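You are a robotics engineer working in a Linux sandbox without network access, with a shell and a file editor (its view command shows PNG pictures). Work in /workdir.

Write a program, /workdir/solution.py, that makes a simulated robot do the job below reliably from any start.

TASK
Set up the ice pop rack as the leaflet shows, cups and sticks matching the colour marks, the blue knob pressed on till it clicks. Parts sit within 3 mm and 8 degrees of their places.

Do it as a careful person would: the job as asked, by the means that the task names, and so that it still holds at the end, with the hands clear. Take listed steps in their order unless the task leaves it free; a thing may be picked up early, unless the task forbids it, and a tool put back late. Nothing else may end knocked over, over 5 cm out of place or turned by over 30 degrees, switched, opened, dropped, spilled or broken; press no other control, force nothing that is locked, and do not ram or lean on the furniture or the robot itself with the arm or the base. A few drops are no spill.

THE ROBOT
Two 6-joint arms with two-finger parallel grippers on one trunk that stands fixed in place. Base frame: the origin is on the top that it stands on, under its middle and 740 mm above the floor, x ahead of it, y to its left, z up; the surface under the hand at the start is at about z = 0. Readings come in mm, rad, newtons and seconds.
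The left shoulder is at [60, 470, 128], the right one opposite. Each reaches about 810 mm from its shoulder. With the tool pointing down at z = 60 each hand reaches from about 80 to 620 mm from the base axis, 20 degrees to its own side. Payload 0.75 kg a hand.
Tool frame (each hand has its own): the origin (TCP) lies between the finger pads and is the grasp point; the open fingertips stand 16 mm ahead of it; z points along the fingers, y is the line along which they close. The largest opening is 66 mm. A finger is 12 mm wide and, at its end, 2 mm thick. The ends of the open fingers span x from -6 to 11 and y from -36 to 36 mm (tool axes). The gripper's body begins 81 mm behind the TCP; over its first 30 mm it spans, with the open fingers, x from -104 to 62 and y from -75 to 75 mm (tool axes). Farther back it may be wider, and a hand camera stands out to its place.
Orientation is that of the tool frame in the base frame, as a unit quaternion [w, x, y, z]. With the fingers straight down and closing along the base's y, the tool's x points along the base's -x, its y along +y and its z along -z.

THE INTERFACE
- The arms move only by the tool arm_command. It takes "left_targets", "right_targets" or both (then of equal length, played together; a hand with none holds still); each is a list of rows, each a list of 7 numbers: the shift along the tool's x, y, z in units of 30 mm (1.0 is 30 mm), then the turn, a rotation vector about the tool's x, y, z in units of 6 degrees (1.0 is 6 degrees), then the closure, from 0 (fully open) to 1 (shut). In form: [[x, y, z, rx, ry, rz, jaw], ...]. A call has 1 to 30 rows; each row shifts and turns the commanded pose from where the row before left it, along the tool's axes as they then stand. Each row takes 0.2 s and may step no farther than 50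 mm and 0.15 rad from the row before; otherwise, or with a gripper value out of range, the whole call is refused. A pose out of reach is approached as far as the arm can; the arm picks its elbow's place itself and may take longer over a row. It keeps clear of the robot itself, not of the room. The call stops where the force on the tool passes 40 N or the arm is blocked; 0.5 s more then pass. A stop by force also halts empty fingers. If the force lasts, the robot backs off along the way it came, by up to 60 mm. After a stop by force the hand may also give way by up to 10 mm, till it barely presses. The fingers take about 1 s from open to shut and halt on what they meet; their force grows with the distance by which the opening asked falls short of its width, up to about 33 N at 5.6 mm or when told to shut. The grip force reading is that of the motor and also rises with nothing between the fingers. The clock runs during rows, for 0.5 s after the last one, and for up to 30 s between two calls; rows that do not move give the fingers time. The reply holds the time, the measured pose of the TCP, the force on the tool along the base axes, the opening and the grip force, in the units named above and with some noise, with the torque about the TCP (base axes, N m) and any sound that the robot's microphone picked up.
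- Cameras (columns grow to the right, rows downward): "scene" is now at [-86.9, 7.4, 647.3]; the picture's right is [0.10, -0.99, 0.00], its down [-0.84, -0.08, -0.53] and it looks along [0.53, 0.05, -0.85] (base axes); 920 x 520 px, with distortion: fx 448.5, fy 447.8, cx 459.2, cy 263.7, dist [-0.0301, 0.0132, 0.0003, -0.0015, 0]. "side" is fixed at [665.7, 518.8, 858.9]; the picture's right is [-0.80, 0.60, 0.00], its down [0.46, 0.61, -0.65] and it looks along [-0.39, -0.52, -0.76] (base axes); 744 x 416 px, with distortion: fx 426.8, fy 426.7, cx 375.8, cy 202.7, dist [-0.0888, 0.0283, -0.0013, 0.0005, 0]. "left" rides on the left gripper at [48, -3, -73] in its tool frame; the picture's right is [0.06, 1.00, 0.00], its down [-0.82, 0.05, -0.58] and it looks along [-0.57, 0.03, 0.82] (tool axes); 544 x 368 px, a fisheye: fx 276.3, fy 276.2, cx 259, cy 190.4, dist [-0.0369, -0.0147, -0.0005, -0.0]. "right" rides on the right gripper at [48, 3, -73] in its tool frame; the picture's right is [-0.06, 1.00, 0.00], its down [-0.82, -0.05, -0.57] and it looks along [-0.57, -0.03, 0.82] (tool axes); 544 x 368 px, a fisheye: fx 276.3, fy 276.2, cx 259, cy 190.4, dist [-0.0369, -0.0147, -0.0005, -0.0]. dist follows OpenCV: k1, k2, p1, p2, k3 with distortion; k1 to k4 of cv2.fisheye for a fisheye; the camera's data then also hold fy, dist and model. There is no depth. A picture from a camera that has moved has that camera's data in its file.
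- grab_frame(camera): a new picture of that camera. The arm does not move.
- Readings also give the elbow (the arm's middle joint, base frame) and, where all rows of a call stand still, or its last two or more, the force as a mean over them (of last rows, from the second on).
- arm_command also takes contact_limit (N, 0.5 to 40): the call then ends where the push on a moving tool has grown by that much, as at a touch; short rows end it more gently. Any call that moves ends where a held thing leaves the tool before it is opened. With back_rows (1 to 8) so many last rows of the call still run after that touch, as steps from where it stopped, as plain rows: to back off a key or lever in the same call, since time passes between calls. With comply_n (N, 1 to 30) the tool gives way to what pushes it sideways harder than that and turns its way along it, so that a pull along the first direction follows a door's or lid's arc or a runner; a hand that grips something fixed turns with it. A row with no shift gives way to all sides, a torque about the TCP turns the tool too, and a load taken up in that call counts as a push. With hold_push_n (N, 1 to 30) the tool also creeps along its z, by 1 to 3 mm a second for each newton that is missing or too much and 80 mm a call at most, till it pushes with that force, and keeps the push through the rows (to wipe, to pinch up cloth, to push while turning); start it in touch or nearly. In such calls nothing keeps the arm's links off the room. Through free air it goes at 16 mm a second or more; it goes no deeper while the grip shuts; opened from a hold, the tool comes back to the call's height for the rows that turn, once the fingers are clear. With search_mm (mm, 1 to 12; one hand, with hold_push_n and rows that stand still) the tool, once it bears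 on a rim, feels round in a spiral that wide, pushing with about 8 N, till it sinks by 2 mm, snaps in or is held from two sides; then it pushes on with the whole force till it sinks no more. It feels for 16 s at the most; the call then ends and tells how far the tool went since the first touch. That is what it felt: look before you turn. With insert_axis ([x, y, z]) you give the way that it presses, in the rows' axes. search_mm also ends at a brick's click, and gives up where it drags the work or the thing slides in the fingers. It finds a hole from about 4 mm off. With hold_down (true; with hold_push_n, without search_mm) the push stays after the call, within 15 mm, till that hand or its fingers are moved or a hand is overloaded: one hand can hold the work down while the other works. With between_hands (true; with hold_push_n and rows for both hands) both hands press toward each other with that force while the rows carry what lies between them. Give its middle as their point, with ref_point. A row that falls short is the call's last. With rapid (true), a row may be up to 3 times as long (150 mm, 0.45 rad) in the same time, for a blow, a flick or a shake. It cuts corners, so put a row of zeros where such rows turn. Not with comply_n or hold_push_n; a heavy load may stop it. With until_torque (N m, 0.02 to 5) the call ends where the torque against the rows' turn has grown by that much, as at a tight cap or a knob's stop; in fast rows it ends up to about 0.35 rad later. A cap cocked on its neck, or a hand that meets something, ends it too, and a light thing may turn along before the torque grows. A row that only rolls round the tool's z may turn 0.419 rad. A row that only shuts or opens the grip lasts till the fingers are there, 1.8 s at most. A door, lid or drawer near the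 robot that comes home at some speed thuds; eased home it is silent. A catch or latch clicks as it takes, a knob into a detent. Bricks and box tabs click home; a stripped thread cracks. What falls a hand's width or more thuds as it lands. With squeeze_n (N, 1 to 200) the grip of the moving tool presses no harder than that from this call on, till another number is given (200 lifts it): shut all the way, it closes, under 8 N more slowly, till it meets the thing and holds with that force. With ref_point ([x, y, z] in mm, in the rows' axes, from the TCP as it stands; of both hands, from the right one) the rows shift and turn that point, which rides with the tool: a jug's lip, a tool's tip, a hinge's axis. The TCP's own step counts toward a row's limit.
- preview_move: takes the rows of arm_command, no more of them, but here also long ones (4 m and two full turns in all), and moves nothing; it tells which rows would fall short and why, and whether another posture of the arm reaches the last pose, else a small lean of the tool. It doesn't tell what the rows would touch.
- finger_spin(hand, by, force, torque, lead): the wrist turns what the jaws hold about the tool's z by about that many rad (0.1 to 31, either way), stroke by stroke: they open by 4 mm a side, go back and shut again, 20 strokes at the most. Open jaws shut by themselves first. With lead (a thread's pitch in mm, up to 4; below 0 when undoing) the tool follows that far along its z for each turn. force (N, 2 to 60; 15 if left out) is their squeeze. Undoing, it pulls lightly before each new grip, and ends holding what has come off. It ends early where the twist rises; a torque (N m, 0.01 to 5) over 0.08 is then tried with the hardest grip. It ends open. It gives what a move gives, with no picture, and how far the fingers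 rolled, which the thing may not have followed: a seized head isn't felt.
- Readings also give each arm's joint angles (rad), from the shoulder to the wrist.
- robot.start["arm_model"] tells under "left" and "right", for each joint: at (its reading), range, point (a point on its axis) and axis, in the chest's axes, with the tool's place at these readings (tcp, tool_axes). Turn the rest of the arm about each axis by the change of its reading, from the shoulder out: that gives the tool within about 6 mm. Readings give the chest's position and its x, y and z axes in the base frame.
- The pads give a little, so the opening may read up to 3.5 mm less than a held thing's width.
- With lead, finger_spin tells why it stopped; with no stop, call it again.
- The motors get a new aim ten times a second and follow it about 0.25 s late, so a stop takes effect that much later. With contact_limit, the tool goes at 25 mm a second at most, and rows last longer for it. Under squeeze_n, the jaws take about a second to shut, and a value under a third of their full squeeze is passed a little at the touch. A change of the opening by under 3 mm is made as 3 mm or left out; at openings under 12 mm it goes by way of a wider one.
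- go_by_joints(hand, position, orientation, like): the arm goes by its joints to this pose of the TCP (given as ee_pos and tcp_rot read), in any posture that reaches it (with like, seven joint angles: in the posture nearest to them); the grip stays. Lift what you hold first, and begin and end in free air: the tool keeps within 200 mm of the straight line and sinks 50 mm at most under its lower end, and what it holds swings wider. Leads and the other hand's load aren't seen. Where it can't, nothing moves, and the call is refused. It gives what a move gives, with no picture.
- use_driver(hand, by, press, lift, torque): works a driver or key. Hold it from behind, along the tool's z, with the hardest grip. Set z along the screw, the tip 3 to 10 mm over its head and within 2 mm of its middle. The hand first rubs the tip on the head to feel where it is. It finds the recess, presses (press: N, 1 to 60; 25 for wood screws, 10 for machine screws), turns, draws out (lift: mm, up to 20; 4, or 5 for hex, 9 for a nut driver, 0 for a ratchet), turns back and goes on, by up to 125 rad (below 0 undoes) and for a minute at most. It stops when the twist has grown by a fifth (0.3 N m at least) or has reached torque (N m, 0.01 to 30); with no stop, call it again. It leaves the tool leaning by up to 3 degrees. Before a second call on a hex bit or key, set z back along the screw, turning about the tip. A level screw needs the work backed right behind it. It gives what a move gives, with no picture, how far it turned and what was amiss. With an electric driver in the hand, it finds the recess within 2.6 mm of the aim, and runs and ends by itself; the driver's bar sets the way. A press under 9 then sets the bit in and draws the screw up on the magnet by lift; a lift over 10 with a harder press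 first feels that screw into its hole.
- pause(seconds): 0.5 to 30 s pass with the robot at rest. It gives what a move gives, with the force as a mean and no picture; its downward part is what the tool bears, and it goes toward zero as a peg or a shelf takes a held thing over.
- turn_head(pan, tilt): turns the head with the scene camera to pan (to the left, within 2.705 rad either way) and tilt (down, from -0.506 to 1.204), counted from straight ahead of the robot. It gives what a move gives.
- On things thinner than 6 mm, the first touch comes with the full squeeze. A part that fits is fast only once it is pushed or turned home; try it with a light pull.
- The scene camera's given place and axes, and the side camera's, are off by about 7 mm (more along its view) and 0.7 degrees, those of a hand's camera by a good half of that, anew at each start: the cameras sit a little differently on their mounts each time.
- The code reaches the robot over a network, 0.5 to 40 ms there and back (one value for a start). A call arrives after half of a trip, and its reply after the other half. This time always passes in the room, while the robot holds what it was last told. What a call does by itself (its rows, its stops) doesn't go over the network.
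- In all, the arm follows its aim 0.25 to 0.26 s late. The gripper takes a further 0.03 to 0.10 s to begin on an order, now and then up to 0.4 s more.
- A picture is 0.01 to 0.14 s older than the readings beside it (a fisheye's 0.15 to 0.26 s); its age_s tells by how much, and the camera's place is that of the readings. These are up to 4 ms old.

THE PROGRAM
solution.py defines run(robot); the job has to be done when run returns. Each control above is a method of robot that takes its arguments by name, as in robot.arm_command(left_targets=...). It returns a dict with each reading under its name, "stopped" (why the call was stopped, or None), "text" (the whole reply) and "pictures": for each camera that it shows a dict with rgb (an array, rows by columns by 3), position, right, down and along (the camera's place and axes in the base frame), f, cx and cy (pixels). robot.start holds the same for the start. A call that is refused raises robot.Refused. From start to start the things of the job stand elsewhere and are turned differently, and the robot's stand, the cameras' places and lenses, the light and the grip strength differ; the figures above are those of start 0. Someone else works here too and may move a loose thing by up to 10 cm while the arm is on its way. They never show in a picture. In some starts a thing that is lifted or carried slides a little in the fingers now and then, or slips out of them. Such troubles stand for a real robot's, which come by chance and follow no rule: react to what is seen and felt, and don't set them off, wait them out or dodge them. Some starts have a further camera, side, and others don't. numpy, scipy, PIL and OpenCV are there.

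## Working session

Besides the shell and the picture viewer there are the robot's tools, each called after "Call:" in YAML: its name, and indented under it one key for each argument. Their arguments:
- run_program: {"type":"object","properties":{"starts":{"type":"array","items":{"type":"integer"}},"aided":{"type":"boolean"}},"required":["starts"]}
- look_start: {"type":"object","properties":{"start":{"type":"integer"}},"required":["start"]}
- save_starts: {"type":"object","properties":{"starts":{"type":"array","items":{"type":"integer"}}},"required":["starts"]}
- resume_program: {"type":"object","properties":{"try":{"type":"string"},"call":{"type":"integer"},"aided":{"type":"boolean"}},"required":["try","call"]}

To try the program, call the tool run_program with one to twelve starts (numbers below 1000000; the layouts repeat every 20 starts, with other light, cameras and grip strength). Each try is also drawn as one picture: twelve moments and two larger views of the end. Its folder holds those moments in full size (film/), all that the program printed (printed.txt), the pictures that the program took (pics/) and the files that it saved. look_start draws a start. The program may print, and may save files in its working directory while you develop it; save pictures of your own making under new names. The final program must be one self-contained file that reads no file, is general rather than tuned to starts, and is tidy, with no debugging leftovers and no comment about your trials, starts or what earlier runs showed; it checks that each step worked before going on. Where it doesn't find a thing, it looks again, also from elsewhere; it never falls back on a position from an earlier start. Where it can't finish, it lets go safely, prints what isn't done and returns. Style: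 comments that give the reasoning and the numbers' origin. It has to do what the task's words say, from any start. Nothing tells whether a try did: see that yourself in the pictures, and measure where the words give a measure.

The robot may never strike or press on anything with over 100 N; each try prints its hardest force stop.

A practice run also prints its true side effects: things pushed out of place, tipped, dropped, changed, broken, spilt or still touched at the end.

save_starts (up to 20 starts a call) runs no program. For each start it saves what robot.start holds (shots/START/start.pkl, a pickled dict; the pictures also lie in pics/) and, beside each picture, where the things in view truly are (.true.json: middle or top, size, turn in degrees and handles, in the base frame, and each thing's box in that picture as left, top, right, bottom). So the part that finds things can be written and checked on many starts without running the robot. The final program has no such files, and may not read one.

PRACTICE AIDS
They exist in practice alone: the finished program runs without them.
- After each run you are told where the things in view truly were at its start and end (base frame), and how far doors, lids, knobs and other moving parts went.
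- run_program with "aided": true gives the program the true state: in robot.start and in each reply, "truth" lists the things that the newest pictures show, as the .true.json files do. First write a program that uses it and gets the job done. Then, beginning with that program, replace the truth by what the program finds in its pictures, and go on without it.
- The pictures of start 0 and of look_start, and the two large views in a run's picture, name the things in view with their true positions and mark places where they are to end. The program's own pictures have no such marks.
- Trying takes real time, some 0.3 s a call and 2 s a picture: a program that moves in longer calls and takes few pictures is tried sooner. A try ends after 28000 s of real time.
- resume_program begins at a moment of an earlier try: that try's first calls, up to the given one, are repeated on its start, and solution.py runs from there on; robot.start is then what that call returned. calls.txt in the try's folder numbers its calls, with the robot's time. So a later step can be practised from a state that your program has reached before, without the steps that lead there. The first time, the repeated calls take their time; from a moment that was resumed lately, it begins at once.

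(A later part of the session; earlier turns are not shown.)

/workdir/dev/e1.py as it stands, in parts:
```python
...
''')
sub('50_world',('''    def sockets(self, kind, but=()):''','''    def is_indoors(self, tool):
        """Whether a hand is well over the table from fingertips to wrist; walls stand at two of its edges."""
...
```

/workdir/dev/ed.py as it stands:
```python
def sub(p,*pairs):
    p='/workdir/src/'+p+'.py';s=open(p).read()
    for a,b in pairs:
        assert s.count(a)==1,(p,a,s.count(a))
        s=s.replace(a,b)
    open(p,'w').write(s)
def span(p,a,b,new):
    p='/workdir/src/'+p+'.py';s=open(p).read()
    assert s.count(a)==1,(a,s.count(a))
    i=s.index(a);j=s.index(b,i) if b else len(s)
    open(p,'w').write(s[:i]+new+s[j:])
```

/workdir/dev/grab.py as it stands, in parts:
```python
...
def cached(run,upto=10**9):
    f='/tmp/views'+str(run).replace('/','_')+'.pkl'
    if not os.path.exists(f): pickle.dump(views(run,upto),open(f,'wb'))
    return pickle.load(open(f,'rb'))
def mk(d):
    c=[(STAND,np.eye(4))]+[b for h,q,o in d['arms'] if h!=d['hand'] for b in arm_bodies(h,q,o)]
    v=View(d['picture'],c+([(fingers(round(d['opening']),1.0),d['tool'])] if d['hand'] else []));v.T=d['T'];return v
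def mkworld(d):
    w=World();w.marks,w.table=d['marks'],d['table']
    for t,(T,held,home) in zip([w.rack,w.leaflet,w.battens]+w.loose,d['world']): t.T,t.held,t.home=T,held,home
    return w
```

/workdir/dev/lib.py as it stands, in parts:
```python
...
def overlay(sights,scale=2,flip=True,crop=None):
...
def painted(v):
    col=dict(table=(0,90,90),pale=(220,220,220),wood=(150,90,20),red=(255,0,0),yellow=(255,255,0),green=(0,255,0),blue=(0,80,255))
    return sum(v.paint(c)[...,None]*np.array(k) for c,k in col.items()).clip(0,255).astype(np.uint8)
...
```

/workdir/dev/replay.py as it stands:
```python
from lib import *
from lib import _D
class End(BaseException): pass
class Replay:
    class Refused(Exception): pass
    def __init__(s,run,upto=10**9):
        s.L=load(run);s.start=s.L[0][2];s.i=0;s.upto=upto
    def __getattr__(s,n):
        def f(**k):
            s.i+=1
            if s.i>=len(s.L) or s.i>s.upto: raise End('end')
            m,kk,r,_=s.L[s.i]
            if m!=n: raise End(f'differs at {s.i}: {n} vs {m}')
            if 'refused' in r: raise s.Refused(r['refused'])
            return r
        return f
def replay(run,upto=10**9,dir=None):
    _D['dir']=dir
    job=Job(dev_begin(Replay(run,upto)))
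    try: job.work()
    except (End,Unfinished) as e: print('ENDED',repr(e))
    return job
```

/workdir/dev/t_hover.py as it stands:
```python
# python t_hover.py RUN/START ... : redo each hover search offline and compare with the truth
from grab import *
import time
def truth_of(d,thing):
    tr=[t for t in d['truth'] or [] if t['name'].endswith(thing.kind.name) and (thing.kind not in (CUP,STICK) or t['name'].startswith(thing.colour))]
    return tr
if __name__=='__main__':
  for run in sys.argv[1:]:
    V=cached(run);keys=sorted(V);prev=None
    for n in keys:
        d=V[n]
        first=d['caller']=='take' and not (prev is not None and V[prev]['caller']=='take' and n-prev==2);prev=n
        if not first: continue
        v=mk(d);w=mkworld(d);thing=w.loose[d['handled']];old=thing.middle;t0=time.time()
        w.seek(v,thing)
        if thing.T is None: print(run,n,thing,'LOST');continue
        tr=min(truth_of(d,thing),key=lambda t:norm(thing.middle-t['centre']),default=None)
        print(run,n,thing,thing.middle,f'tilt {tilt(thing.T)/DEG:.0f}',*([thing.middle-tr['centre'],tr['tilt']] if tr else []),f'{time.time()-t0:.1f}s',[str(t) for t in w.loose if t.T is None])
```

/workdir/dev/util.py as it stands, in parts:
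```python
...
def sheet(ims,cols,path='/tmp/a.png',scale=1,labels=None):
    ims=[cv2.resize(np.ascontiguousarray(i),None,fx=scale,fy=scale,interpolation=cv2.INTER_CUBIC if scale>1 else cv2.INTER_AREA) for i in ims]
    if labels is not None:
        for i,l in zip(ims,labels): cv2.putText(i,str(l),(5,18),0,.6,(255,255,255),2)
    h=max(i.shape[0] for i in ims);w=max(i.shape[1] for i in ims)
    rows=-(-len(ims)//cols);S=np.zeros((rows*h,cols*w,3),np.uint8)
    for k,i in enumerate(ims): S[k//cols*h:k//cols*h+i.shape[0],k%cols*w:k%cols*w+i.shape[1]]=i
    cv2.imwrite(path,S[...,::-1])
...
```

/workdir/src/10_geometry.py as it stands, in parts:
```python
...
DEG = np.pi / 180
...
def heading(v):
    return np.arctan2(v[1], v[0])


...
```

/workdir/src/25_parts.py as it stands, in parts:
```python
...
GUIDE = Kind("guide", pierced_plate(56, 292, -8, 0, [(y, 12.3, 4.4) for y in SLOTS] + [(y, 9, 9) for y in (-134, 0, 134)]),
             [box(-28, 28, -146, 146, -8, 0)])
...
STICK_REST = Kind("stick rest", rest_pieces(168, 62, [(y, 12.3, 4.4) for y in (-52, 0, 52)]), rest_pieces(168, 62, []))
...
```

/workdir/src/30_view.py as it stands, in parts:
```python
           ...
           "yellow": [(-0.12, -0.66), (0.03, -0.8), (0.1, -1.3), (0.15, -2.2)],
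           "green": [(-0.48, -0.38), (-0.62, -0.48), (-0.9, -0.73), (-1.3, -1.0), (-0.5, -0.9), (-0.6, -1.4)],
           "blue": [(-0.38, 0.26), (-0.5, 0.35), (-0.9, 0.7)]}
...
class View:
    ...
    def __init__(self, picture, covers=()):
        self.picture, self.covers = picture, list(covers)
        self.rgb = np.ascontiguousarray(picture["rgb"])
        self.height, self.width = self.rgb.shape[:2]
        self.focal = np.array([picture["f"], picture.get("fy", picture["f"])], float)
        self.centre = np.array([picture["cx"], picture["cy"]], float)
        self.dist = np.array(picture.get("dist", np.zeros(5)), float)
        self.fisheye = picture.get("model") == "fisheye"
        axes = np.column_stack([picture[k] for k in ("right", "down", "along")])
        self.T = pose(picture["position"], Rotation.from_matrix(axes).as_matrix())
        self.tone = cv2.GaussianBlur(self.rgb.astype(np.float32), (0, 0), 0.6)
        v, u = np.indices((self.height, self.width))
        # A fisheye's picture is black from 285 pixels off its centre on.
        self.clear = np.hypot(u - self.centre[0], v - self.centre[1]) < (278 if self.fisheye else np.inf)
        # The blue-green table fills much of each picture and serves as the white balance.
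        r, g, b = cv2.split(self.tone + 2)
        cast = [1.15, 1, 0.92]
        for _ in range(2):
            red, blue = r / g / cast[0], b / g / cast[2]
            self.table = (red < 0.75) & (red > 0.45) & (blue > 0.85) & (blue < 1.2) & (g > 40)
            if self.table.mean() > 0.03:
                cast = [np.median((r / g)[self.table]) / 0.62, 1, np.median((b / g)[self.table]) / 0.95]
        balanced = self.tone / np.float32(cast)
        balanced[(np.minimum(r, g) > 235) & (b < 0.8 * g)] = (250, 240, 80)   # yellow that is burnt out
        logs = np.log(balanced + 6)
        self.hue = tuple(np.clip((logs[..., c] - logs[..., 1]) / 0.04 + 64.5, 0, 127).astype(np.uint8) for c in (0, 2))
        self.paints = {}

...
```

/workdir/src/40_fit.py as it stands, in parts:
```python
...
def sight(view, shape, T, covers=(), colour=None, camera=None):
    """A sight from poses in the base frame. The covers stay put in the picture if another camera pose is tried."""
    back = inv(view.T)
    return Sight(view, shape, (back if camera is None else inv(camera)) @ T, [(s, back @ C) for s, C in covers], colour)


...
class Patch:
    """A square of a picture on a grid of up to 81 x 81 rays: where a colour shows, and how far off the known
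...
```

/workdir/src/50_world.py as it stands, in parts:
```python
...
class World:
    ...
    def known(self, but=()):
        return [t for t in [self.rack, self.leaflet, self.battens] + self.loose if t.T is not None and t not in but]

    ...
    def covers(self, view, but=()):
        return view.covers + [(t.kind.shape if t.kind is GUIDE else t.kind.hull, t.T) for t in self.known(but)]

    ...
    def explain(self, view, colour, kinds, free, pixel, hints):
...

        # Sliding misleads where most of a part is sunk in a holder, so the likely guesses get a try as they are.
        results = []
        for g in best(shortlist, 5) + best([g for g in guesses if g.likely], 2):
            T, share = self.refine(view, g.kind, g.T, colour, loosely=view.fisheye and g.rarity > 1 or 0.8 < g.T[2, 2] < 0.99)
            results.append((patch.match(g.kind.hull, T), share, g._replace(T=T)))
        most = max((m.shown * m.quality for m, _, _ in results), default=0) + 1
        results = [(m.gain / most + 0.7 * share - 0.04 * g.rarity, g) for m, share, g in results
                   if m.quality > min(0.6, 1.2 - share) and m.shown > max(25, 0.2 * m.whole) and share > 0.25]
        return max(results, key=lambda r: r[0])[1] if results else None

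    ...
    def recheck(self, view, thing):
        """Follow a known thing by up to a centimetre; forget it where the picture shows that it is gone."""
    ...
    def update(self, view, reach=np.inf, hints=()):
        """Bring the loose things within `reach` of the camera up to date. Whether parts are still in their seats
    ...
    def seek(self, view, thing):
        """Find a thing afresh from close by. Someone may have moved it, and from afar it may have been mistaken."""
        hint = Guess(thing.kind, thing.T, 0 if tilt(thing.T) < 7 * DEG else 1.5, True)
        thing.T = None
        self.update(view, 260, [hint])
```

```bash
cd /workdir; cat dev/hooks.py; cat dev/build.py; cat dev/py; cat dev/_t.py; for d in runs/019_*; do ls -la $d | head -12; break; done; ls -la runs/*/log.pkl
```

```text
# ---------------------------------------------------------------- development only
import pickle as _pickle, time as _time, traceback as _tb, os as _os
np.set_printoptions(suppress=True, linewidth=200, precision=2)
_D = {"n": 0, "t": 0, "log": [], "pic": 0, "t0": _time.time(), "truth": None, "dir": "."}


def note(*a):
    if _D["dir"] == "." and "f" not in _D:
        _D["f"] = open("notes.txt", "w")
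    print(f"[{_D['n']} {_D['t']:.0f}s]", *[f"{x:.2f}" if isinstance(x, float) else x for x in a], flush=True, file=_D.get("f"))


def show(name, sights):
    if not sights or _D["dir"] is None:
        return
    v = sights[0].view
    k = 2 if v.fisheye else 1.5
    im = cv2.resize(v.rgb, None, fx=k, fy=k, interpolation=cv2.INTER_CUBIC)
    for s in sights:
        e = Edges(s, 3)
        if len(e.points):
            for p, b in zip(e.start, e.choose(s.seen, 1.0)[1]):
                cv2.circle(im, tuple(int(round(x)) for x in ((p + .5) * k - .5) * 8), 7, (255, 0, 255) if b < .3 else (0, 0, 255), -1, cv2.LINE_AA, 3)
    cv2.imwrite(f"{_D['dir']}/v{_D['n']:04d}_{name}.jpg", (im[::-1, ::-1] if v.fisheye else im)[..., ::-1], [1, 80])


def show_world(name, w, v, thing=None):
    ts = [t for t in w.known() if t.kind is not BATTENS and (not v.fisheye or norm(t.middle - v.T[:3, 3]) < 400)]
    show(name, [sight(v, t.kind.shape, t.T, w.covers(v, [t])) for t in ts])
    lost = [str(t) for t in w.loose if t.T is None and not t.held]
    if thing is not None and thing.T is not None:
        tr = [t for t in _D["truth"] or [] if t["name"].endswith(thing.kind.name)]
        tr = min(tr, key=lambda t: norm(thing.middle - t["centre"]), default=None)
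        note(name, thing.middle, f"tilt {tilt(thing.T) / DEG:.0f}", *(["true off", thing.middle - tr["centre"], tr["tilt"]] if tr else []), *(["lost", lost] if lost else []))
    else:
        note(name, "lost", lost)


class _Spy:
    def __init__(s, robot):
        s._r, s.start, s.Refused = robot, robot.start, robot.Refused
        s._add("start", {}, robot.start)

    def _add(s, n, k, r):
        d = {a: b for a, b in r.items() if a != "pictures"}
        d["pictures"] = {c: dict(p, rgb=cv2.imencode(".png", p["rgb"])[1]) for c, p in r.get("pictures", {}).items()}
        _D["log"].append((n, k, d, None))
        _D["t"] = r.get("time_s", _D["t"])
        if "truth" in r and n == "grab_frame":
            _D["truth"] = r["truth"]["things"] if isinstance(r["truth"], dict) else r["truth"]
        extra = [l for l in r.get("text", "").split("\n") if "sound" in l or "hear" in l or "microphone" in l]
        if extra:
            note("SOUND", extra)

    def __getattr__(s, n):
        def f(**k):
            _D["n"] += 1
            try:
                r = getattr(s._r, n)(**k)
            except s.Refused as e:
                note("REFUSED", n, e)
                _D["log"].append((n, k, {"refused": str(e)}, None))
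                raise
            s._add(n, k, r)
            return r
        return f


def dev_begin(robot):
    return _Spy(robot)


def dev_end(job):
    note("real", _time.time() - _D["t0"], "cpu", _time.process_time(), "pictures", sum(l[0] == "grab_frame" for l in _D["log"]))
    if _D["dir"] == ".":
        _pickle.dump(_D["log"], open("log.pkl", "wb"))


def dev_state(job):
    w = job.world
    seats = job.seats()
    return dict(arms=[(a.offsets, a.mount, a.lag.weights, a.lag.spread, a.aim, a.adrift, a.jaw) for a in job.arms],
                things=[(t.T, seats.index(t.home) if t.home else None) for t in [w.rack, w.leaflet, w.battens] + w.loose],
                marks=w.marks, table=w.table, head=job.head_error)


def dev_dump(job):
    _D.setdefault("states", {})[_D["n"]] = _pickle.dumps(dev_state(job))
    if _D["dir"] == ".":
        _pickle.dump(_D["states"], open("states.pkl", "wb"))


def dev_resume(job):
    if "RESUME" not in globals():
        return False
    s, w = _pickle.loads(RESUME), job.world
    w.marks, w.table, job.head_error = s["marks"], s["table"], s["head"]
    for a, v in zip(job.arms, s["arms"]):
        a.offsets, a.mount, a.lag.weights, a.lag.spread, a.aim, a.adrift, a.jaw = v
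    for t, (T, h) in zip([w.rack, w.leaflet, w.battens] + w.loose, s["things"]):
        t.T, t.home = T, None if h is None else job.seats()[h]
    if "EXPERIMENT" in globals():
        EXPERIMENT(job)
    return True
# python dev/build.py [final] [RUN:CALL] [extra.py]
import glob,sys,pickle
s=''.join(open(f).read() for f in sorted(glob.glob('/workdir/src/*.py')))
if 'final' in sys.argv: s=''.join(l for l in s.splitlines(True) if not l.rstrip().endswith('#D'))
else:
    s+=open('/workdir/dev/hooks.py').read()
    for a in sys.argv[1:]:
        if ':' in a:
            from util import rundir;r,c=a.split(':');c=int(c);S=pickle.load(open(rundir(r)+'/states.pkl','rb'))
            if c not in S: sys.exit(f'states: {list(S)}')
            s+=f'\nRESUME={S[c]!r}\n'
        elif a.endswith('.py'): s+='\n'+open(a).read()
compile(s,'solution','exec');open('/workdir/solution.py','w').write(s);print(len(s.splitlines()),'lines')
#!/bin/bash
# runs a script with dev/ on the path
cd /workdir/dev; PYTHONPATH=/workdir/dev:$PYTHONPATH exec python "$@"
from lib import *
ims=[]
for run,n,pts in (('19/43',236,[(430,260),(430,340),(430,430),(430,520),(380,520)]),('19/44',406,[(420,290),(420,320),(420,345),(420,360),(430,520)]),('19/45',166,[(560,230),(600,330),(640,440),(670,520)])):
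    L=pickle.load(open(rundir(run)+'/log.pkl','rb'));p=L[n][2]['pictures'];p=p[list(p)[0]];p['rgb']=cv2.imdecode(p['rgb'],1)
    v=View(p)
    for x,y in pts:
        u,w=543-int(x/1.5),367-int(y/1.5)
        print(run,v.tone[w,u].round(),[round((int(h[w,u])-64)*.04,2) for h in v.hue],{c:round(float(v.paint(c)[w,u]),2) for c in COLOURS if v.paint(c)[w,u]>.1})
    ims+=[v.rgb[::-1,::-1],painted(v)[::-1,::-1]]
sheet(ims,2)
total 45736
drwxr-xr-x  2 agent agent     4096 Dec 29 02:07 .
drwxr-xr-x 66 agent agent     4096 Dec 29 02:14 ..
-rw-r--r--  1 agent agent    15250 Jan  1  1970 calls.txt
-rw-r--r--  1 agent agent  1364904 Jan  1  1970 film.png
-rw-r--r--  1 agent agent 37037602 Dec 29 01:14 log.pkl
-rw-r--r--  1 agent agent    43451 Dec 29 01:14 notes.txt
-rw-r--r--  1 agent agent       20 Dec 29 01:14 printed.txt
-rw-r--r--  1 agent agent   112498 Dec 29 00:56 solution.py
-rw-r--r--  1 agent agent   127088 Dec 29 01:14 states.pkl
-rw-r--r--  1 agent agent    75536 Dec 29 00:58 v0011_cal.jpg
-rw-r--r--  1 agent agent    80863 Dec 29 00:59 v0018_cal.jpg
-rw-r--r-- 1 agent agent 27158282 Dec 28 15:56 runs/003_start1/log.pkl
-rw-r--r-- 1 agent agent 35960861 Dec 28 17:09 runs/004_start15/log.pkl
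-rw-r--r-- 1 agent agent  4019053 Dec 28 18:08 runs/005_start1/log.pkl
-rw-r--r-- 1 agent agent  4050426 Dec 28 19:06 runs/006_start1/log.pkl
-rw-r--r-- 1 agent agent  4673894 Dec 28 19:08 runs/007_start1/log.pkl
-rw-r--r-- 1 agent agent  6647643 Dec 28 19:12 runs/008_start1/log.pkl
-rw-r--r-- 1 agent agent 21985169 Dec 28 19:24 runs/009_start1/log.pkl
-rw-r--r-- 1 agent agent 15005080 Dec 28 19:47 runs/010_start1/log.pkl
-rw-r--r-- 1 agent agent 31912847 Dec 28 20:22 runs/011_start1/log.pkl
-rw-r--r-- 1 agent agent 28396671 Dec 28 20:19 runs/011_start15/log.pkl
-rw-r--r-- 1 agent agent 20642832 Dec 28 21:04 runs/012_start15/log.pkl
-rw-r--r-- 1 agent agent 33793734 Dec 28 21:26 runs/013_start0/log.pkl
-rw-r--r-- 1 agent agent 31346554 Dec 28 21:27 runs/013_start13/log.pkl
-rw-r--r-- 1 agent agent 29930005 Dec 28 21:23 runs/013_start16/log.pkl
-rw-r--r-- 1 agent agent 19762865 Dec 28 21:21 runs/013_start3/log.pkl
-rw-r--r-- 1 agent agent 32542531 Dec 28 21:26 runs/013_start4/log.pkl
-rw-r--r-- 1 agent agent 35769153 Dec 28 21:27 runs/013_start5/log.pkl
-rw-r--r-- 1 agent agent 39354073 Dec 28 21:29 runs/013_start6/log.pkl
-rw-r--r-- 1 agent agent 31987070 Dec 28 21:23 runs/013_start7/log.pkl
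-rw-r--r-- 1 agent agent 15215899 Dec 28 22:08 runs/014_start10/log.pkl
-rw-r--r-- 1 agent agent 27611510 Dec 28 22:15 runs/014_start11/log.pkl
-rw-r--r-- 1 agent agent 14147674 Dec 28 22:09 runs/014_start12/log.pkl
-rw-r--r-- 1 agent agent 29083150 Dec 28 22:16 runs/014_start14/log.pkl
-rw-r--r-- 1 agent agent 39429875 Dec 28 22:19 runs/014_start16/log.pkl
-rw-r--r-- 1 agent agent 13404248 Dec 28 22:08 runs/014_start17/log.pkl
-rw-r--r-- 1 agent agent 35040970 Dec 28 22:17 runs/014_start18/log.pkl
-rw-r--r-- 1 agent agent 35529529 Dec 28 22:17 runs/014_start19/log.pkl
-rw-r--r-- 1 agent agent 40492192 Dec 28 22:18 runs/014_start2/log.pkl
-rw-r--r-- 1 agent agent 36220775 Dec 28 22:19 runs/014_start3/log.pkl
-rw-r--r-- 1 agent agent 32992896 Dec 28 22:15 runs/014_start8/log.pkl
-rw-r--r-- 1 agent agent 31782913 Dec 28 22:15 runs/014_start9/log.pkl
-rw-r--r-- 1 agent agent  1039732 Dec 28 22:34 runs/015_start16/log.pkl
-rw-r--r-- 1 agent agent 25647017 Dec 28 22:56 runs/016_start20/log.pkl
-rw-r--r-- 1 agent agent 30245181 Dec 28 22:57 runs/016_start21/log.pkl
-rw-r--r-- 1 agent agent 33837860 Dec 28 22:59 runs/016_start23/log.pkl
-rw-r--r-- 1 agent agent 30101219 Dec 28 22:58 runs/016_start24/log.pkl
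-rw-r--r-- 1 agent agent 29184218 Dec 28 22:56 runs/016_start26/log.pkl
-rw-r--r-- 1 agent agent 25127320 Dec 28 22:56 runs/016_start29/log.pkl
-rw-r--r-- 1 agent agent 33743530 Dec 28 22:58 runs/016_start30/log.pkl
-rw-r--r-- 1 agent agent 28081589 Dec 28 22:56 runs/016_start32/log.pkl
-rw-r--r-- 1 agent agent 26097835 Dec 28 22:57 runs/016_start33/log.pkl
-rw-r--r-- 1 agent agent 28545234 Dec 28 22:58 runs/016_start35/log.pkl
-rw-r--r-- 1 agent agent 29989039 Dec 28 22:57 runs/016_start37/log.pkl
-rw-r--r-- 1 agent agent 32993721 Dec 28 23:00 runs/016_start38/log.pkl
-rw-r--r-- 1 agent agent 32458300 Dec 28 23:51 runs/017_start21/log.pkl
-rw-r--r-- 1 agent agent  5657361 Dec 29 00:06 runs/018_start15/log.pkl
-rw-r--r-- 1 agent agent 37037602 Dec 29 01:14 runs/019_start40/log.pkl
-rw-r--r-- 1 agent agent 27343554 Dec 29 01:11 runs/019_start41/log.pkl
-rw-r--r-- 1 agent agent 30215327 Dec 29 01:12 runs/019_start42/log.pkl
-rw-r--r-- 1 agent agent 34025195 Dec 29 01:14 runs/019_start43/log.pkl
-rw-r--r-- 1 agent agent 31223363 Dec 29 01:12 runs/019_start44/log.pkl
-rw-r--r-- 1 agent agent 25545348 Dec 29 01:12 runs/019_start45/log.pkl
-rw-r--r-- 1 agent agent 27251137 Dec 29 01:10 runs/019_start47/log.pkl
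-rw-r--r-- 1 agent agent 27931575 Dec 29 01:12 runs/019_start51/log.pkl
-rw-r--r-- 1 agent agent 30342770 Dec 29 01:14 runs/019_start54/log.pkl
-rw-r--r-- 1 agent agent 31178678 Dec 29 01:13 runs/019_start56/log.pkl
-rw-r--r-- 1 agent agent 31196733 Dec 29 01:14 runs/019_start58/log.pkl
-rw-r--r-- 1 agent agent 31327680 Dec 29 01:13 runs/019_start59/log.pkl
-rw-r--r-- 1 agent agent  4717584 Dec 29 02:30 runs/021_start40/log.pkl
```

```bash
cd /workdir; ls /tmp/views* 2>/dev/null | head -40; cat dev/lib.py; time dev/py t_hover.py 19/43 | cut -c1-170
```

```text
/tmp/views10.pkl
/tmp/views13_3.pkl
/tmp/views16_20.pkl
/tmp/views19_40.pkl
/tmp/views19_43.pkl
import os; os.environ["OPENBLAS_NUM_THREADS"]="1"
import glob as _g
for _f in sorted(_g.glob('/workdir/src/*.py')): exec(compile(open(_f).read(),_f,'exec'))
exec(open('/workdir/dev/hooks.py').read());_D['dir']=None
from util import *
np.set_printoptions(suppress=True,linewidth=200,precision=2)
def overlay(sights,scale=2,flip=True,crop=None):
    v=sights[0][0];im=cv2.resize(v.rgb,None,fx=scale,fy=scale,interpolation=cv2.INTER_CUBIC)
    for s in sights:
        e=Edges(s,3)
        if not len(e.points): continue
        g,b=e.choose(s.seen,1.0)
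        for p,bb in zip(e.start,b):
            cv2.circle(im,tuple(int(round(x)) for x in ((p+.5)*scale-.5)*8),7,(255,0,255) if bb<.3 else (0,0,255),-1,cv2.LINE_AA,3)
    if crop is not None: im=im[max(0,int(crop[1]*scale)):int(crop[3]*scale),max(0,int(crop[0]*scale)):int(crop[2]*scale)]
    return im[::-1,::-1] if flip and v.fisheye else im
def painted(v):
    col=dict(table=(0,90,90),pale=(220,220,220),wood=(150,90,20),red=(255,0,0),yellow=(255,255,0),green=(0,255,0),blue=(0,80,255))
    return sum(v.paint(c)[...,None]*np.array(k) for c,k in col.items()).clip(0,255).astype(np.uint8)
from basic import q2R
def read_pose(r,h): return pose(r[h+'_ee_pos'],Rotation.from_quat(np.roll(r[h+'_tcp_rot'],-1)).as_matrix())
def start(i): return pickle.load(open(f'/workdir/shots/{i}/start.pkl','rb'))
def truth(i):
    T={}
    for f in glob.glob(f'/workdir/shots/{i}/pics/*.true.json'):
        for t in json.load(open(f))['things']: T[(t['name'],tuple(t['centre']))]=t
    return list(T.values())
19/43 21 the red cup [194.34 329.12  36.1 ] tilt 0 0.4s []
19/43 56 the yellow cup [453.61 241.06  13.48] tilt 83 0.3s []
19/43 75 the yellow cup [149.7   39.99  13.07] tilt 83 0.3s []
19/43 106 the green cup [474.52 361.29  38.25] tilt 1 0.3s []
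19/43 137 the yellow cup [152.24 167.8   36.23] tilt 0 0.3s []
19/43 168 the green cup [484.21  45.2   37.36] tilt 1 0.3s []
19/43 199 the red cup [ 50.92 151.86  36.03] tilt 0 0.2s []
19/43 236 the guide LOST
19/43 241 the guide [273.14  15.08  19.89] tilt 0 0.2s []
19/43 269 the knob [ 415.01 -162.3    15.67] tilt 1 0.2s []
19/43 294 the red stick [ 533.52 -253.21   49.48] tilt 0 0.4s []
19/43 327 the red stick [377.72 -19.07  80.69] tilt 0 0.6s []
19/43 355 the yellow stick [ 546.91 -203.87   51.43] tilt 0 0.3s []
19/43 382 the yellow stick [378.19 -22.46  80.96] tilt 0 0.6s []
19/43 422 the green stick [ 288.91 -219.91   48.57] tilt 0 0.4s []
19/43 449 the yellow stick [ 270.13 -269.26   50.1 ] tilt 0 0.4s []
19/43 479 the green stick [ 521.24 -303.63   49.7 ] tilt 0 0.4s []
19/43 518 the red stick [ 251.61 -316.6    48.69] tilt 0 0.4s []
real	0m6.923s
user	0m6.767s
sys	0m0.154s
```

```bash
cd /workdir; mkdir -p /tmp/base; R="16/20 16/21 16/23 16/24 16/26 16/29 16/30 16/32 16/33 16/35 16/37 16/38"; R2="19/40 19/41 19/42 19/43 19/44 19/45 19/47 19/51 19/54 19/56 19/58 19/59"
(for r in $R; do dev/py t_hover.py $r; done > /tmp/base/h16.txt 2>&1 &) ; for r in $R2; do dev/py t_hover.py $r; done > /tmp/base/h19.txt 2>&1; sleep 5; grep -c . /tmp/base/*.txt; grep LOST /tmp/base/*.txt
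```

```text
/tmp/base/h16.txt:167
/tmp/base/h19.txt:186
/tmp/base/h19.txt:19/43 236 the guide LOST
```

```bash
cd /workdir; python dev/t_trouble.py 19 | cut -c1-200; grep -n "^\[40[0-9]" runs/019_start44/notes.txt | cut -c1-200;  grep -n "^\[16[0-9]" runs/019_start45/notes.txt | cut -c1-200; cat /tmp/base/h16.txt | tail -3
```

```text
# 019_start40 15 stages 12 held back [646 877s]
   [350 540s] the yellow stick [ 382.3 -269.42 48.08] 70 [('right', 24, 10, 0.6)]
          held back 5 times
# 019_start41 15 stages 1 held back [472 718s]
# 019_start42 15 stages 5 held back [526 746s]
# 019_start43 18 stages 3 held back [561 881s]
   [233 420s] the guide [272.73 16.9 19.78] 0 [('left', 56, 0, 0.5)]
        [236 429s] hover lost ['the guide']
          NOT TAKEN: 
# 019_start44 15 stages 3 held back [537 785s]
   [322 508s] the yellow stick [ 323.63 -216.52 48.42] 70 [('right', 24, 30, 1.4)]
          held back 3 times
   [402 598s] the green stick [ 181.33 -266.7 47.32] 32 [('right', 24, 20, 0.6)]
        [406 604s] near lost ['the green stick']
          NOT TAKEN: seen off by [ 0.57 2.27 3.01 -0. -0.81 -0.37]
# 019_start45 16 stages 0 held back [477 758s]
   [163 302s] the green cup [130.08 -20.59 37.51] -70 [('right', 52, 0, 1.0)]
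        [166 312s] hover [128.92 -21.74 35.33] tilt 1 lost ['the guide']
        [168 316s] near [129.14 -21.92 35.28] tilt 1 lost ['the guide']
   [256 431s] the knob [ 465.26 -140.87 12.01] 0 [('right', 26, 80, 0.3), ('right', 26, 30, 4.8)]
          NOT TAKEN: seen off by [ -1.36 14.1 -0.59 -71.78 0.02 -0.02]
   [283 499s] the red stick [ 279.91 -337.37 48.21] 108 [('right', 24, 30, 1.5)]
        [285 505s] hover [ 280.13 -337.62 49.35] tilt 0 lost ['the stick rest']
        [287 510s] near [ 279.89 -338.07 48.97] tilt 1 lost ['the stick rest']
# 019_start47 14 stages 1 held back [460 668s]
# 019_start51 15 stages 2 held back [509 772s]
# 019_start54 16 stages 5 held back [587 854s]
# 019_start56 16 stages 4 held back [555 825s]
# 019_start58 16 stages 3 held back [567 845s]
# 019_start59 16 stages 4 held back [571 832s]
402:[402 598s] holder [-0.8  -0.6   2.19  0.05  0.03 -0.06] 0.91 [0.52 0.81 1.19]
403:[402 598s] share 0.85
404:[402 598s] check the yellow stick [ 0.41  0.51 -0.95] 0.65 0.96 1.84
405:[402 598s] ===== the green stick [ 181.33 -266.7    47.32] 32 [('right', 24, 20, 0.6)]
406:[404 602s] hover [ 185.17 -267.29   49.64] tilt 0
407:[404 602s] seen off by [ 0.57  2.27  3.01 -0.   -0.81 -0.37]
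408:[406 604s] near lost ['the green stick']
409:[409 611s] survey lost []
410:[409 611s] ===== the green stick [ 186.2  -267.15   47.13] 32 [('right', 24, 20, 0.7)]
168:[160 297s] feel 9.00 7.33 11.86 [ 0.76  0.4  -7.29] [-0.2, -3.1, 8.3]
169:[161 298s] feel 12.00 7.33 11.86 [ 0.75 -0.2  -7.3 ] [0.0, -7.8, 13.3]
170:[161 298s] set down 0.51
171:[163 302s] ===== the green cup [130.08 -20.59  37.51] -70 [('right', 52, 0, 1.0)]
172:[166 312s] hover [128.92 -21.74  35.33] tilt 1 lost ['the guide']
173:[166 312s] seen off by [ 1.13  1.87 -2.19 -1.15 -0.06 -0.16]
174:[168 316s] near [129.14 -21.92  35.28] tilt 1 lost ['the guide']
175:[168 316s] seen off by [-0.21 -0.   -0.05  0.3   0.03 -0.11]
176:[169 317s] feel 7.00 6.76 22.19 [ 1.33  0.14 -6.7 ] [0.3, 1.6, 5.7]
16/38 483 the yellow stick [ 319.34 -272.91   49.69] tilt 0 0.5s []
16/38 539 the green stick [ 432.44 -317.31   49.1 ] tilt 0 0.5s []
16/38 596 the red stick [ 326.46 -323.87   49.19] tilt 0 0.5s []
```

```bash
cd /workdir; cat > dev/t_views.py <<'EOF'
# python t_views.py RUN/START ... : redo every world update offline; list what gets lost or moves
from grab import *
for run in sys.argv[1:]:
    V=cached(run);prev=None;tot=0
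    for n in sorted(V):
        d=V[n];c=d['caller']
        if c not in('take','survey','set_down','hunt'): prev=n;continue
        first=c=='take' and not (prev is not None and V[prev]['caller']=='take' and n-prev==2);prev=n
        v=mk(d);w=mkworld(d);old={t:(t.middle if t.T is not None else None) for t in w.loose};tot+=1
        if c=='take':
            thing=w.loose[d['handled']]
            if thing.T is None: continue
            w.seek(v,thing) if first else w.recheck(v,thing)
        elif c=='set_down': continue
        else: w.update(v,np.inf if c=='survey' else 400)
        for t in w.loose:
            if old[t] is not None and t.T is None: print(run,n,c,t,'LOST')
            elif old[t] is not None and norm(t.middle-old[t])>12: print(run,n,c,t,'moved',t.middle-old[t])
            elif old[t] is None and t.T is not None and c=='take': print(run,n,c,t,'new',t.middle)
    print('#',run,tot,flush=True)
EOF
R="16/20 16/21 16/23 16/24 16/26 16/29 16/30 16/32 16/33 16/35 16/37 16/38"; R2="19/40 19/41 19/42 19/43 19/44 19/45 19/47 19/51 19/54 19/56 19/58 19/59"
(dev/py t_views.py $R > /tmp/base/v16.txt 2>&1 &) ; time dev/py t_views.py $R2 > /tmp/base/v19.txt 2>&1; sleep 20; grep -v '^#' /tmp/base/v1*.txt | cut -c1-150
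```

```text
/tmp/base/v16.txt:16/30 267 take the knob LOST
/tmp/base/v19.txt:19/40 646 survey the red stick moved [15.01 -7.   42.12]
/tmp/base/v19.txt:19/43 236 take the guide LOST
/tmp/base/v19.txt:19/44 406 take the green stick LOST
/tmp/base/v19.txt:19/45 166 take the guide LOST
/tmp/base/v19.txt:19/45 196 take the guide new [233.8  -29.21  18.17]
/tmp/base/v19.txt:19/45 285 take the stick rest LOST
/tmp/base/v19.txt:19/45 322 take the stick rest new [ 270.47 -286.33   30.75]
real	1m39.365s
user	1m37.664s
sys	0m0.504s
```

```bash
cd /workdir; cat > dev/_e.py <<'EOF'
from ed import *
sub('30_view',
("""        balanced[(np.minimum(r, g) > 235) & (b < 0.8 * g)] = (250, 240, 80)   # yellow that is burnt out
""","""        burnt = np.minimum(r, g) > 235   # such pixels have lost their balance; only yellow and white get so bright
        balanced[burnt] = np.where((b < 0.8 * g)[burnt][:, None], (250, 240, 80), (225, 250, 235))
"""),
("""(-0.5, -0.9), (-0.6, -1.4)],""","""(-0.2, -0.92), (-0.5, -0.9), (-0.6, -1.4)],"""))
EOF
dev/py _e.py
R="16/20 16/21 16/23 16/24 16/26 16/29 16/30 16/32 16/33 16/35 16/37 16/38"; R2="19/40 19/41 19/42 19/43 19/44 19/45 19/47 19/51 19/54 19/56 19/58 19/59"
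(dev/py t_views.py $R > /tmp/v16.txt 2>&1 &) ; time dev/py t_views.py $R2 > /tmp/v19.txt 2>&1; sleep 15; grep -v '^#' /tmp/v1*.txt | cut -c1-150; tail -1 /tmp/v16.txt
```

```text
/tmp/v16.txt:16/26 106 take the yellow cup LOST
/tmp/v16.txt:16/26 108 take the yellow cup LOST
/tmp/v16.txt:16/29 89 take the yellow cup LOST
/tmp/v16.txt:16/30 267 take the knob LOST
/tmp/v19.txt:19/40 646 survey the red stick moved [15.01 -7.   42.12]
/tmp/v19.txt:19/43 236 take the guide LOST
/tmp/v19.txt:19/45 196 take the guide new [233.79 -29.22  18.18]
/tmp/v19.txt:19/45 285 take the stick rest LOST
/tmp/v19.txt:19/45 322 take the stick rest new [ 270.47 -286.33   30.75]
# 16/38 37
real	1m31.045s
user	1m29.795s
sys	0m0.449s
```

```bash
cd /workdir; cat > dev/_t.py <<'EOF'
from grab import *
ims=[]
for run,n in (('16/26',106),('16/29',89),('19/43',236)):
    d=cached(run)[n];v=mk(d)
    ims+=[v.rgb[::-1,::-1],painted(v)[::-1,::-1]]
    m=(v.tone[...,:2].min(2)>235)
    print(run,m.sum(),np.percentile((v.tone[...,2]/v.tone[...,1])[m],[5,25,50,75,95]) if m.any() else '')
sheet(ims,2)
EOF
dev/py _t.py
```

```text
16/26 806 [0.53 0.56 0.57 0.6  0.64]
16/29 0 
19/43 19591 [0.89 0.9  0.91 0.93 0.99]/workdir/dev/_t.py:7: RuntimeWarning: divide by zero encountered in divide
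  print(run,m.sum(),np.percentile((v.tone[...,2]/v.tone[...,1])[m],[5,25,50,75,95]) if m.any() else '')
/workdir/dev/_t.py:7: RuntimeWarning: invalid value encountered in divide
  print(run,m.sum(),np.percentile((v.tone[...,2]/v.tone[...,1])[m],[5,25,50,75,95]) if m.any() else '')
```

View /tmp/a.png

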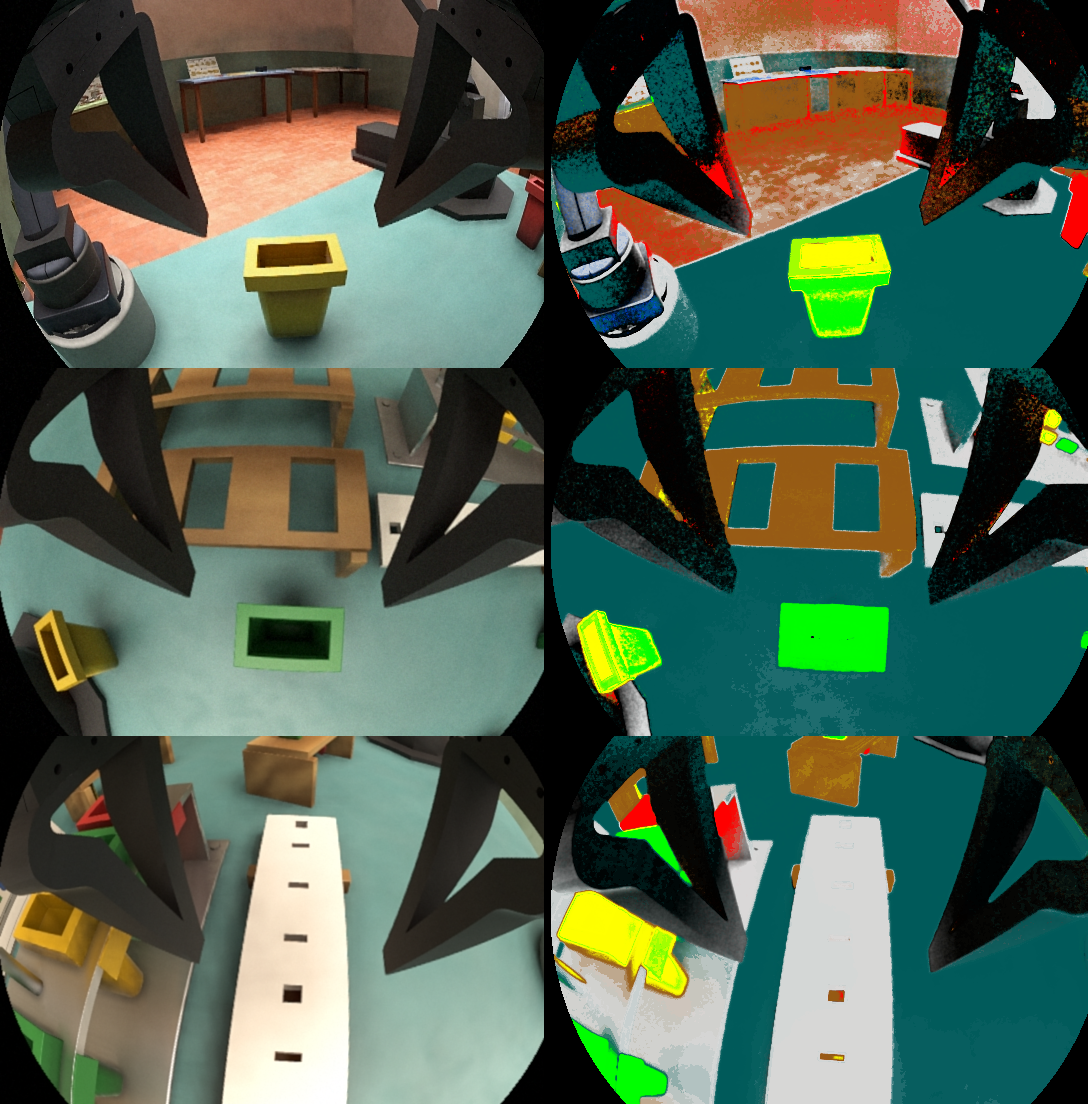

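```bash
cd /workdir; cat > dev/_e.py <<'EOF'
from ed import *
sub('30_view',("""(-0.2, -0.92), ""","""""" ))
EOF
dev/py _e.py
cat > dev/_t.py <<'EOF'
from grab import *
d=cached('19/43')[236];v=mk(d);w=mkworld(d);g=w.guide;T0=g.T
oe=World.explain
def ex(s,view,colour,kinds,free,pixel,hints):
    r=oe(s,view,colour,kinds,free,pixel,hints);print('explain',colour,pixel,r and r.T[:3,3]);return r
World.explain=ex
orf=World.refine
def rf(s,view,kind,T,colour,but=(),loosely=False):
    r=orf(s,view,kind,T,colour,but,loosely)
    if kind is GUIDE: print(' refine',T[:3,3],heading(T[:,0])/DEG,'->',r[0][:3,3],heading(r[0][:,0])/DEG,r[1])
    return r
World.refine=rf
om=Patch.match
def m(s,shape,T):
    r=om(s,shape,T)
    if shape is GUIDE.hull: print('   match',T[:3,3],r)
    return r
Patch.match=m
print(T0[:3,3],heading(T0[:,0])/DEG)
w.seek(v,g)
g.T=T0
sheet([overlay([sight(v,t.kind.shape,t.T,w.covers(v,[t]),None) for t in w.known()],2)],1)
EOF
dev/py _t.py | tail -40
```

```text
[272.7   16.88  23.78] -179.2961747650386
   match [273.56   9.82  22.  ] Match(whole=np.float64(162409.96680275997), shown=np.float64(30152.73450463815), gain=np.float64(26949.802012671742), quality=np.float64(0.9406702302539495))
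   match [274.29  -3.14   8.  ] Match(whole=np.float64(150763.67252319073), shown=np.float64(15794.289502429507), gain=np.float64(10306.837083127113), quality=np.float64(0.8629339979985252))
   match [272.7   16.88  23.78] Match(whole=np.float64(164324.4261363878), shown=np.float64(30312.27278244047), gain=np.float64(27135.370911881226), quality=np.float64(0.9404634633505027))
   match [274.29  -3.14   8.  ] Match(whole=np.float64(151082.74907879537), shown=np.float64(15634.751224627189), gain=np.float64(7345.850855110546), quality=np.float64(0.8248150601851202))
   match [273.56   9.82  22.  ] Match(whole=np.float64(164324.4261363878), shown=np.float64(30152.73450463815), gain=np.float64(19775.589426358027), quality=np.float64(0.9344449066648296))
   match [273.56   9.82  22.  ] Match(whole=np.float64(160176.43091352753), shown=np.float64(30152.73450463815), gain=np.float64(18424.340185578832), quality=np.float64(0.8919029164314269))
   match [274.29  -3.14   8.  ] Match(whole=np.float64(149008.75146736525), shown=np.float64(16591.980891441097), gain=np.float64(8261.684214337352), quality=np.float64(0.8550367682587867))
   match [396.86  48.15  94.  ] Match(whole=np.float64(27440.58378199874), shown=np.float64(159.53827780231825), gain=np.float64(-159.53827780231825), quality=np.float64(-1.3038354040872946e-08))
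   match [378.83  50.41  94.  ] Match(whole=np.float64(38608.26322816101), shown=np.float64(1276.306222418546), gain=np.float64(-1278.9891924567369), quality=np.float64(-0.001936030564785063))
   match [272.7   16.88  23.78] Match(whole=np.float64(164324.4261363878), shown=np.float64(30312.27278244047), gain=np.float64(27135.370911881226), quality=np.float64(0.9404634633505027))
 refine [272.7   16.88  23.78] -179.2961747650386 -> [272.95  16.32  23.88] -179.4144431819977 0.8534457874108947
   match [272.95  16.32  23.88] Match(whole=np.float64(164483.96441419012), shown=np.float64(30471.811060242784), gain=np.float64(27409.662529486453), quality=np.float64(0.9408132676974588))
 refine [273.56   9.82  22.  ] 0.0 -> [272.95  16.32  23.87] 0.5871286591394175 0.8519330148932569
   match [272.95  16.32  23.87] Match(whole=np.float64(164483.96441419012), shown=np.float64(30471.811060242784), gain=np.float64(27409.662529486453), quality=np.float64(0.9408132676974588))
 refine [273.56   9.82  22.  ] 7.499999999999999 -> [272.95  16.32  23.89] 0.5871738855938657 0.8527935831832982
   match [272.95  16.32  23.89] Match(whole=np.float64(164483.96441419012), shown=np.float64(30471.811060242784), gain=np.float64(27409.662529486453), quality=np.float64(0.9408132676974588))
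 refine [273.56   9.82  22.  ] 172.49999999999997 -> [272.95  16.32  23.86] -179.41622917094952 0.8531124614458275
   match [272.95  16.32  23.86] Match(whole=np.float64(164483.96441419012), shown=np.float64(30471.811060242784), gain=np.float64(27409.662529486453), quality=np.float64(0.9408132676974588))
 refine [274.29  -3.14   8.  ] 0.0 -> [272.95  16.3   23.81] 0.588748795718144 0.8529588868633801
   match [272.95  16.3   23.81] Match(whole=np.float64(164324.4261363878), shown=np.float64(30471.811060242784), gain=np.float64(27409.662529486453), quality=np.float64(0.9408132676974588))
 refine [272.7   16.88  23.78] -179.2961747650386 -> [272.95  16.32  23.88] -179.41444318199555 0.8534457874098054
   match [272.95  16.32  23.88] Match(whole=np.float64(164483.96441419012), shown=np.float64(30471.811060242784), gain=np.float64(27409.662529486453), quality=np.float64(0.9408132676974588))
 refine [378.83  50.41  94.  ] -0.03681166599463877 -> [377.66  58.16  95.06] 0.6567089316433823 0.0804079363185407
   match [377.66  58.16  95.06] Match(whole=np.float64(39725.03117277724), shown=np.float64(1116.7679446162279), gain=np.float64(-1116.7680206900068), quality=np.float64(5.681514148037081e-10))
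explain pale [251.6  130.73] None
```

View /tmp/a.png

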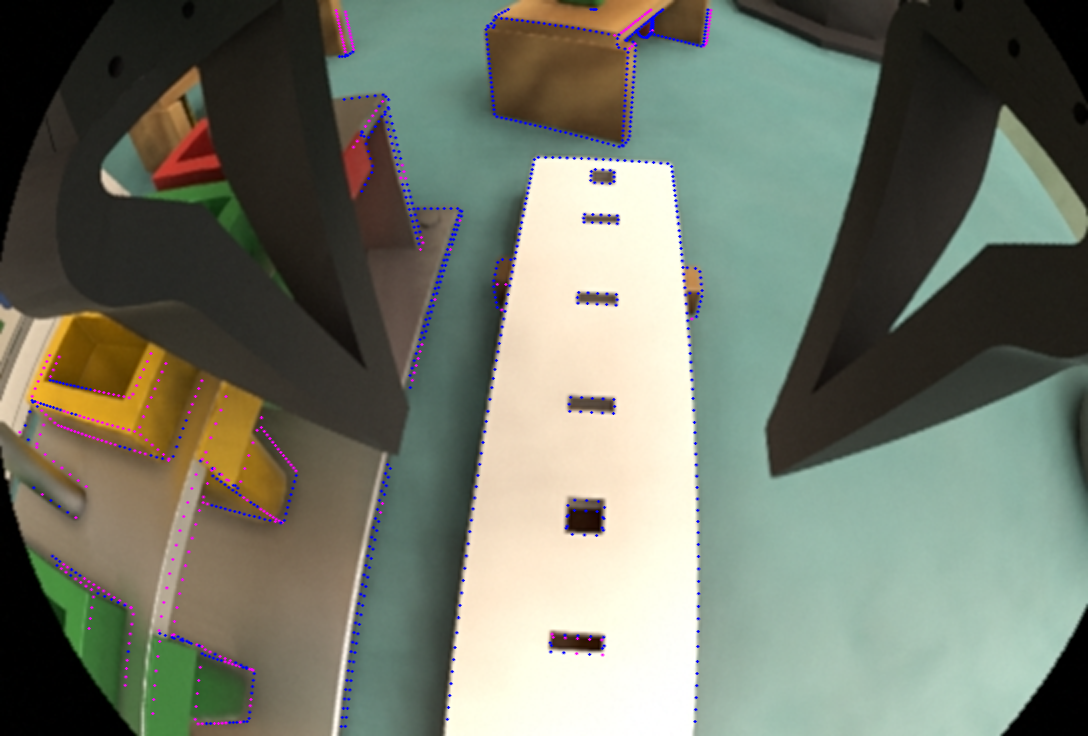

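```bash
cd /workdir; cat > dev/_e.py <<'EOF'
from ed import *
sub('50_world',("m.shown > max(25, 0.2 * m.whole) and share","m.shown > np.clip(0.2 * m.whole, 25, 5000) and share"))
EOF
dev/py _e.py
cat > dev/_t.py <<'EOF'
from grab import *
d=cached('19/45')[285];v=mk(d);w=mkworld(d)
om=Patch.match
def m(s,shape,T):
    r=om(s,shape,T)
    if shape is STICK_REST.hull: print('   match',T[:3,3],np.array(r))
    return r
Patch.match=m
a=overlay([sight(v,t.kind.shape,t.T,w.covers(v,[t]),None) for t in w.known()],1.5)
w.seek(v,w.loose[d['handled']])
sheet([a,cv2.resize(painted(v)[::-1,::-1],None,fx=1.5,fy=1.5)],2)
EOF
dev/py _t.py | head -20
```

```text
   match [ 269.04 -285.87   61.99] [21532.75 18999.49  -806.73     0.49]
   match [ 270.69 -286.17   62.17] [21761.82 19134.23  -268.24     0.49]
   match [ 415.53 -350.41   62.  ] [16982.5   9538.12  4559.73     0.8 ]
   match [ 417.37 -353.37   64.08] [16997.04  9218.24  5132.68     0.8 ]
   match [ 290.94 -385.65   62.  ] [39212.75 15752.71 -3801.42     0.26]
   match [ 293.97 -385.3    62.  ] [38942.31 15651.29 -1556.89     0.35]
   match [ 278.8  -387.47   62.  ] [38131.02 16496.4  -4223.7      0.29]
   match [ 289.86 -390.09   62.3 ] [39381.77 15144.23 -1297.69     0.38]
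   match [ 287.17 -382.59   59.86] [37150.7  15549.88 -3608.36     0.28]
   match [ 283.22 -391.97   65.27] [40598.71 16496.4  -3815.72     0.3 ]
   match [ 251.02 -167.89   62.  ] [ 7724.99  4871.25 -1301.17     0.33]
   match [ 267.4  -166.36   62.  ] [ 7795.17  5146.1  -1402.9      0.34]
   match [ 252.7  -169.41   60.1 ] [ 7596.34  4824.47 -1082.33     0.37]
   match [ 261.66 -169.07   60.41] [ 7631.43  5011.6  -1216.42     0.36]
   match [ 291.62 -409.3    62.  ] [42487.71 13245.84 -2492.27     0.36]
   match [ 306.23 -407.9    62.  ] [42543.83 13414.22 -3182.48     0.32]
   match [ 280.74 -411.17   62.  ] [42207.08 13414.22 -1692.41     0.39]
   match [ 293.62 -412.39   62.25] [42992.85 12965.21  -905.44     0.41]
   match [ 292.72 -405.35   62.38] [42992.85 13694.85  -944.16     0.41]
   match [ 310.04 -413.55   65.36] [44283.75 13526.47 -2361.53     0.37]
```

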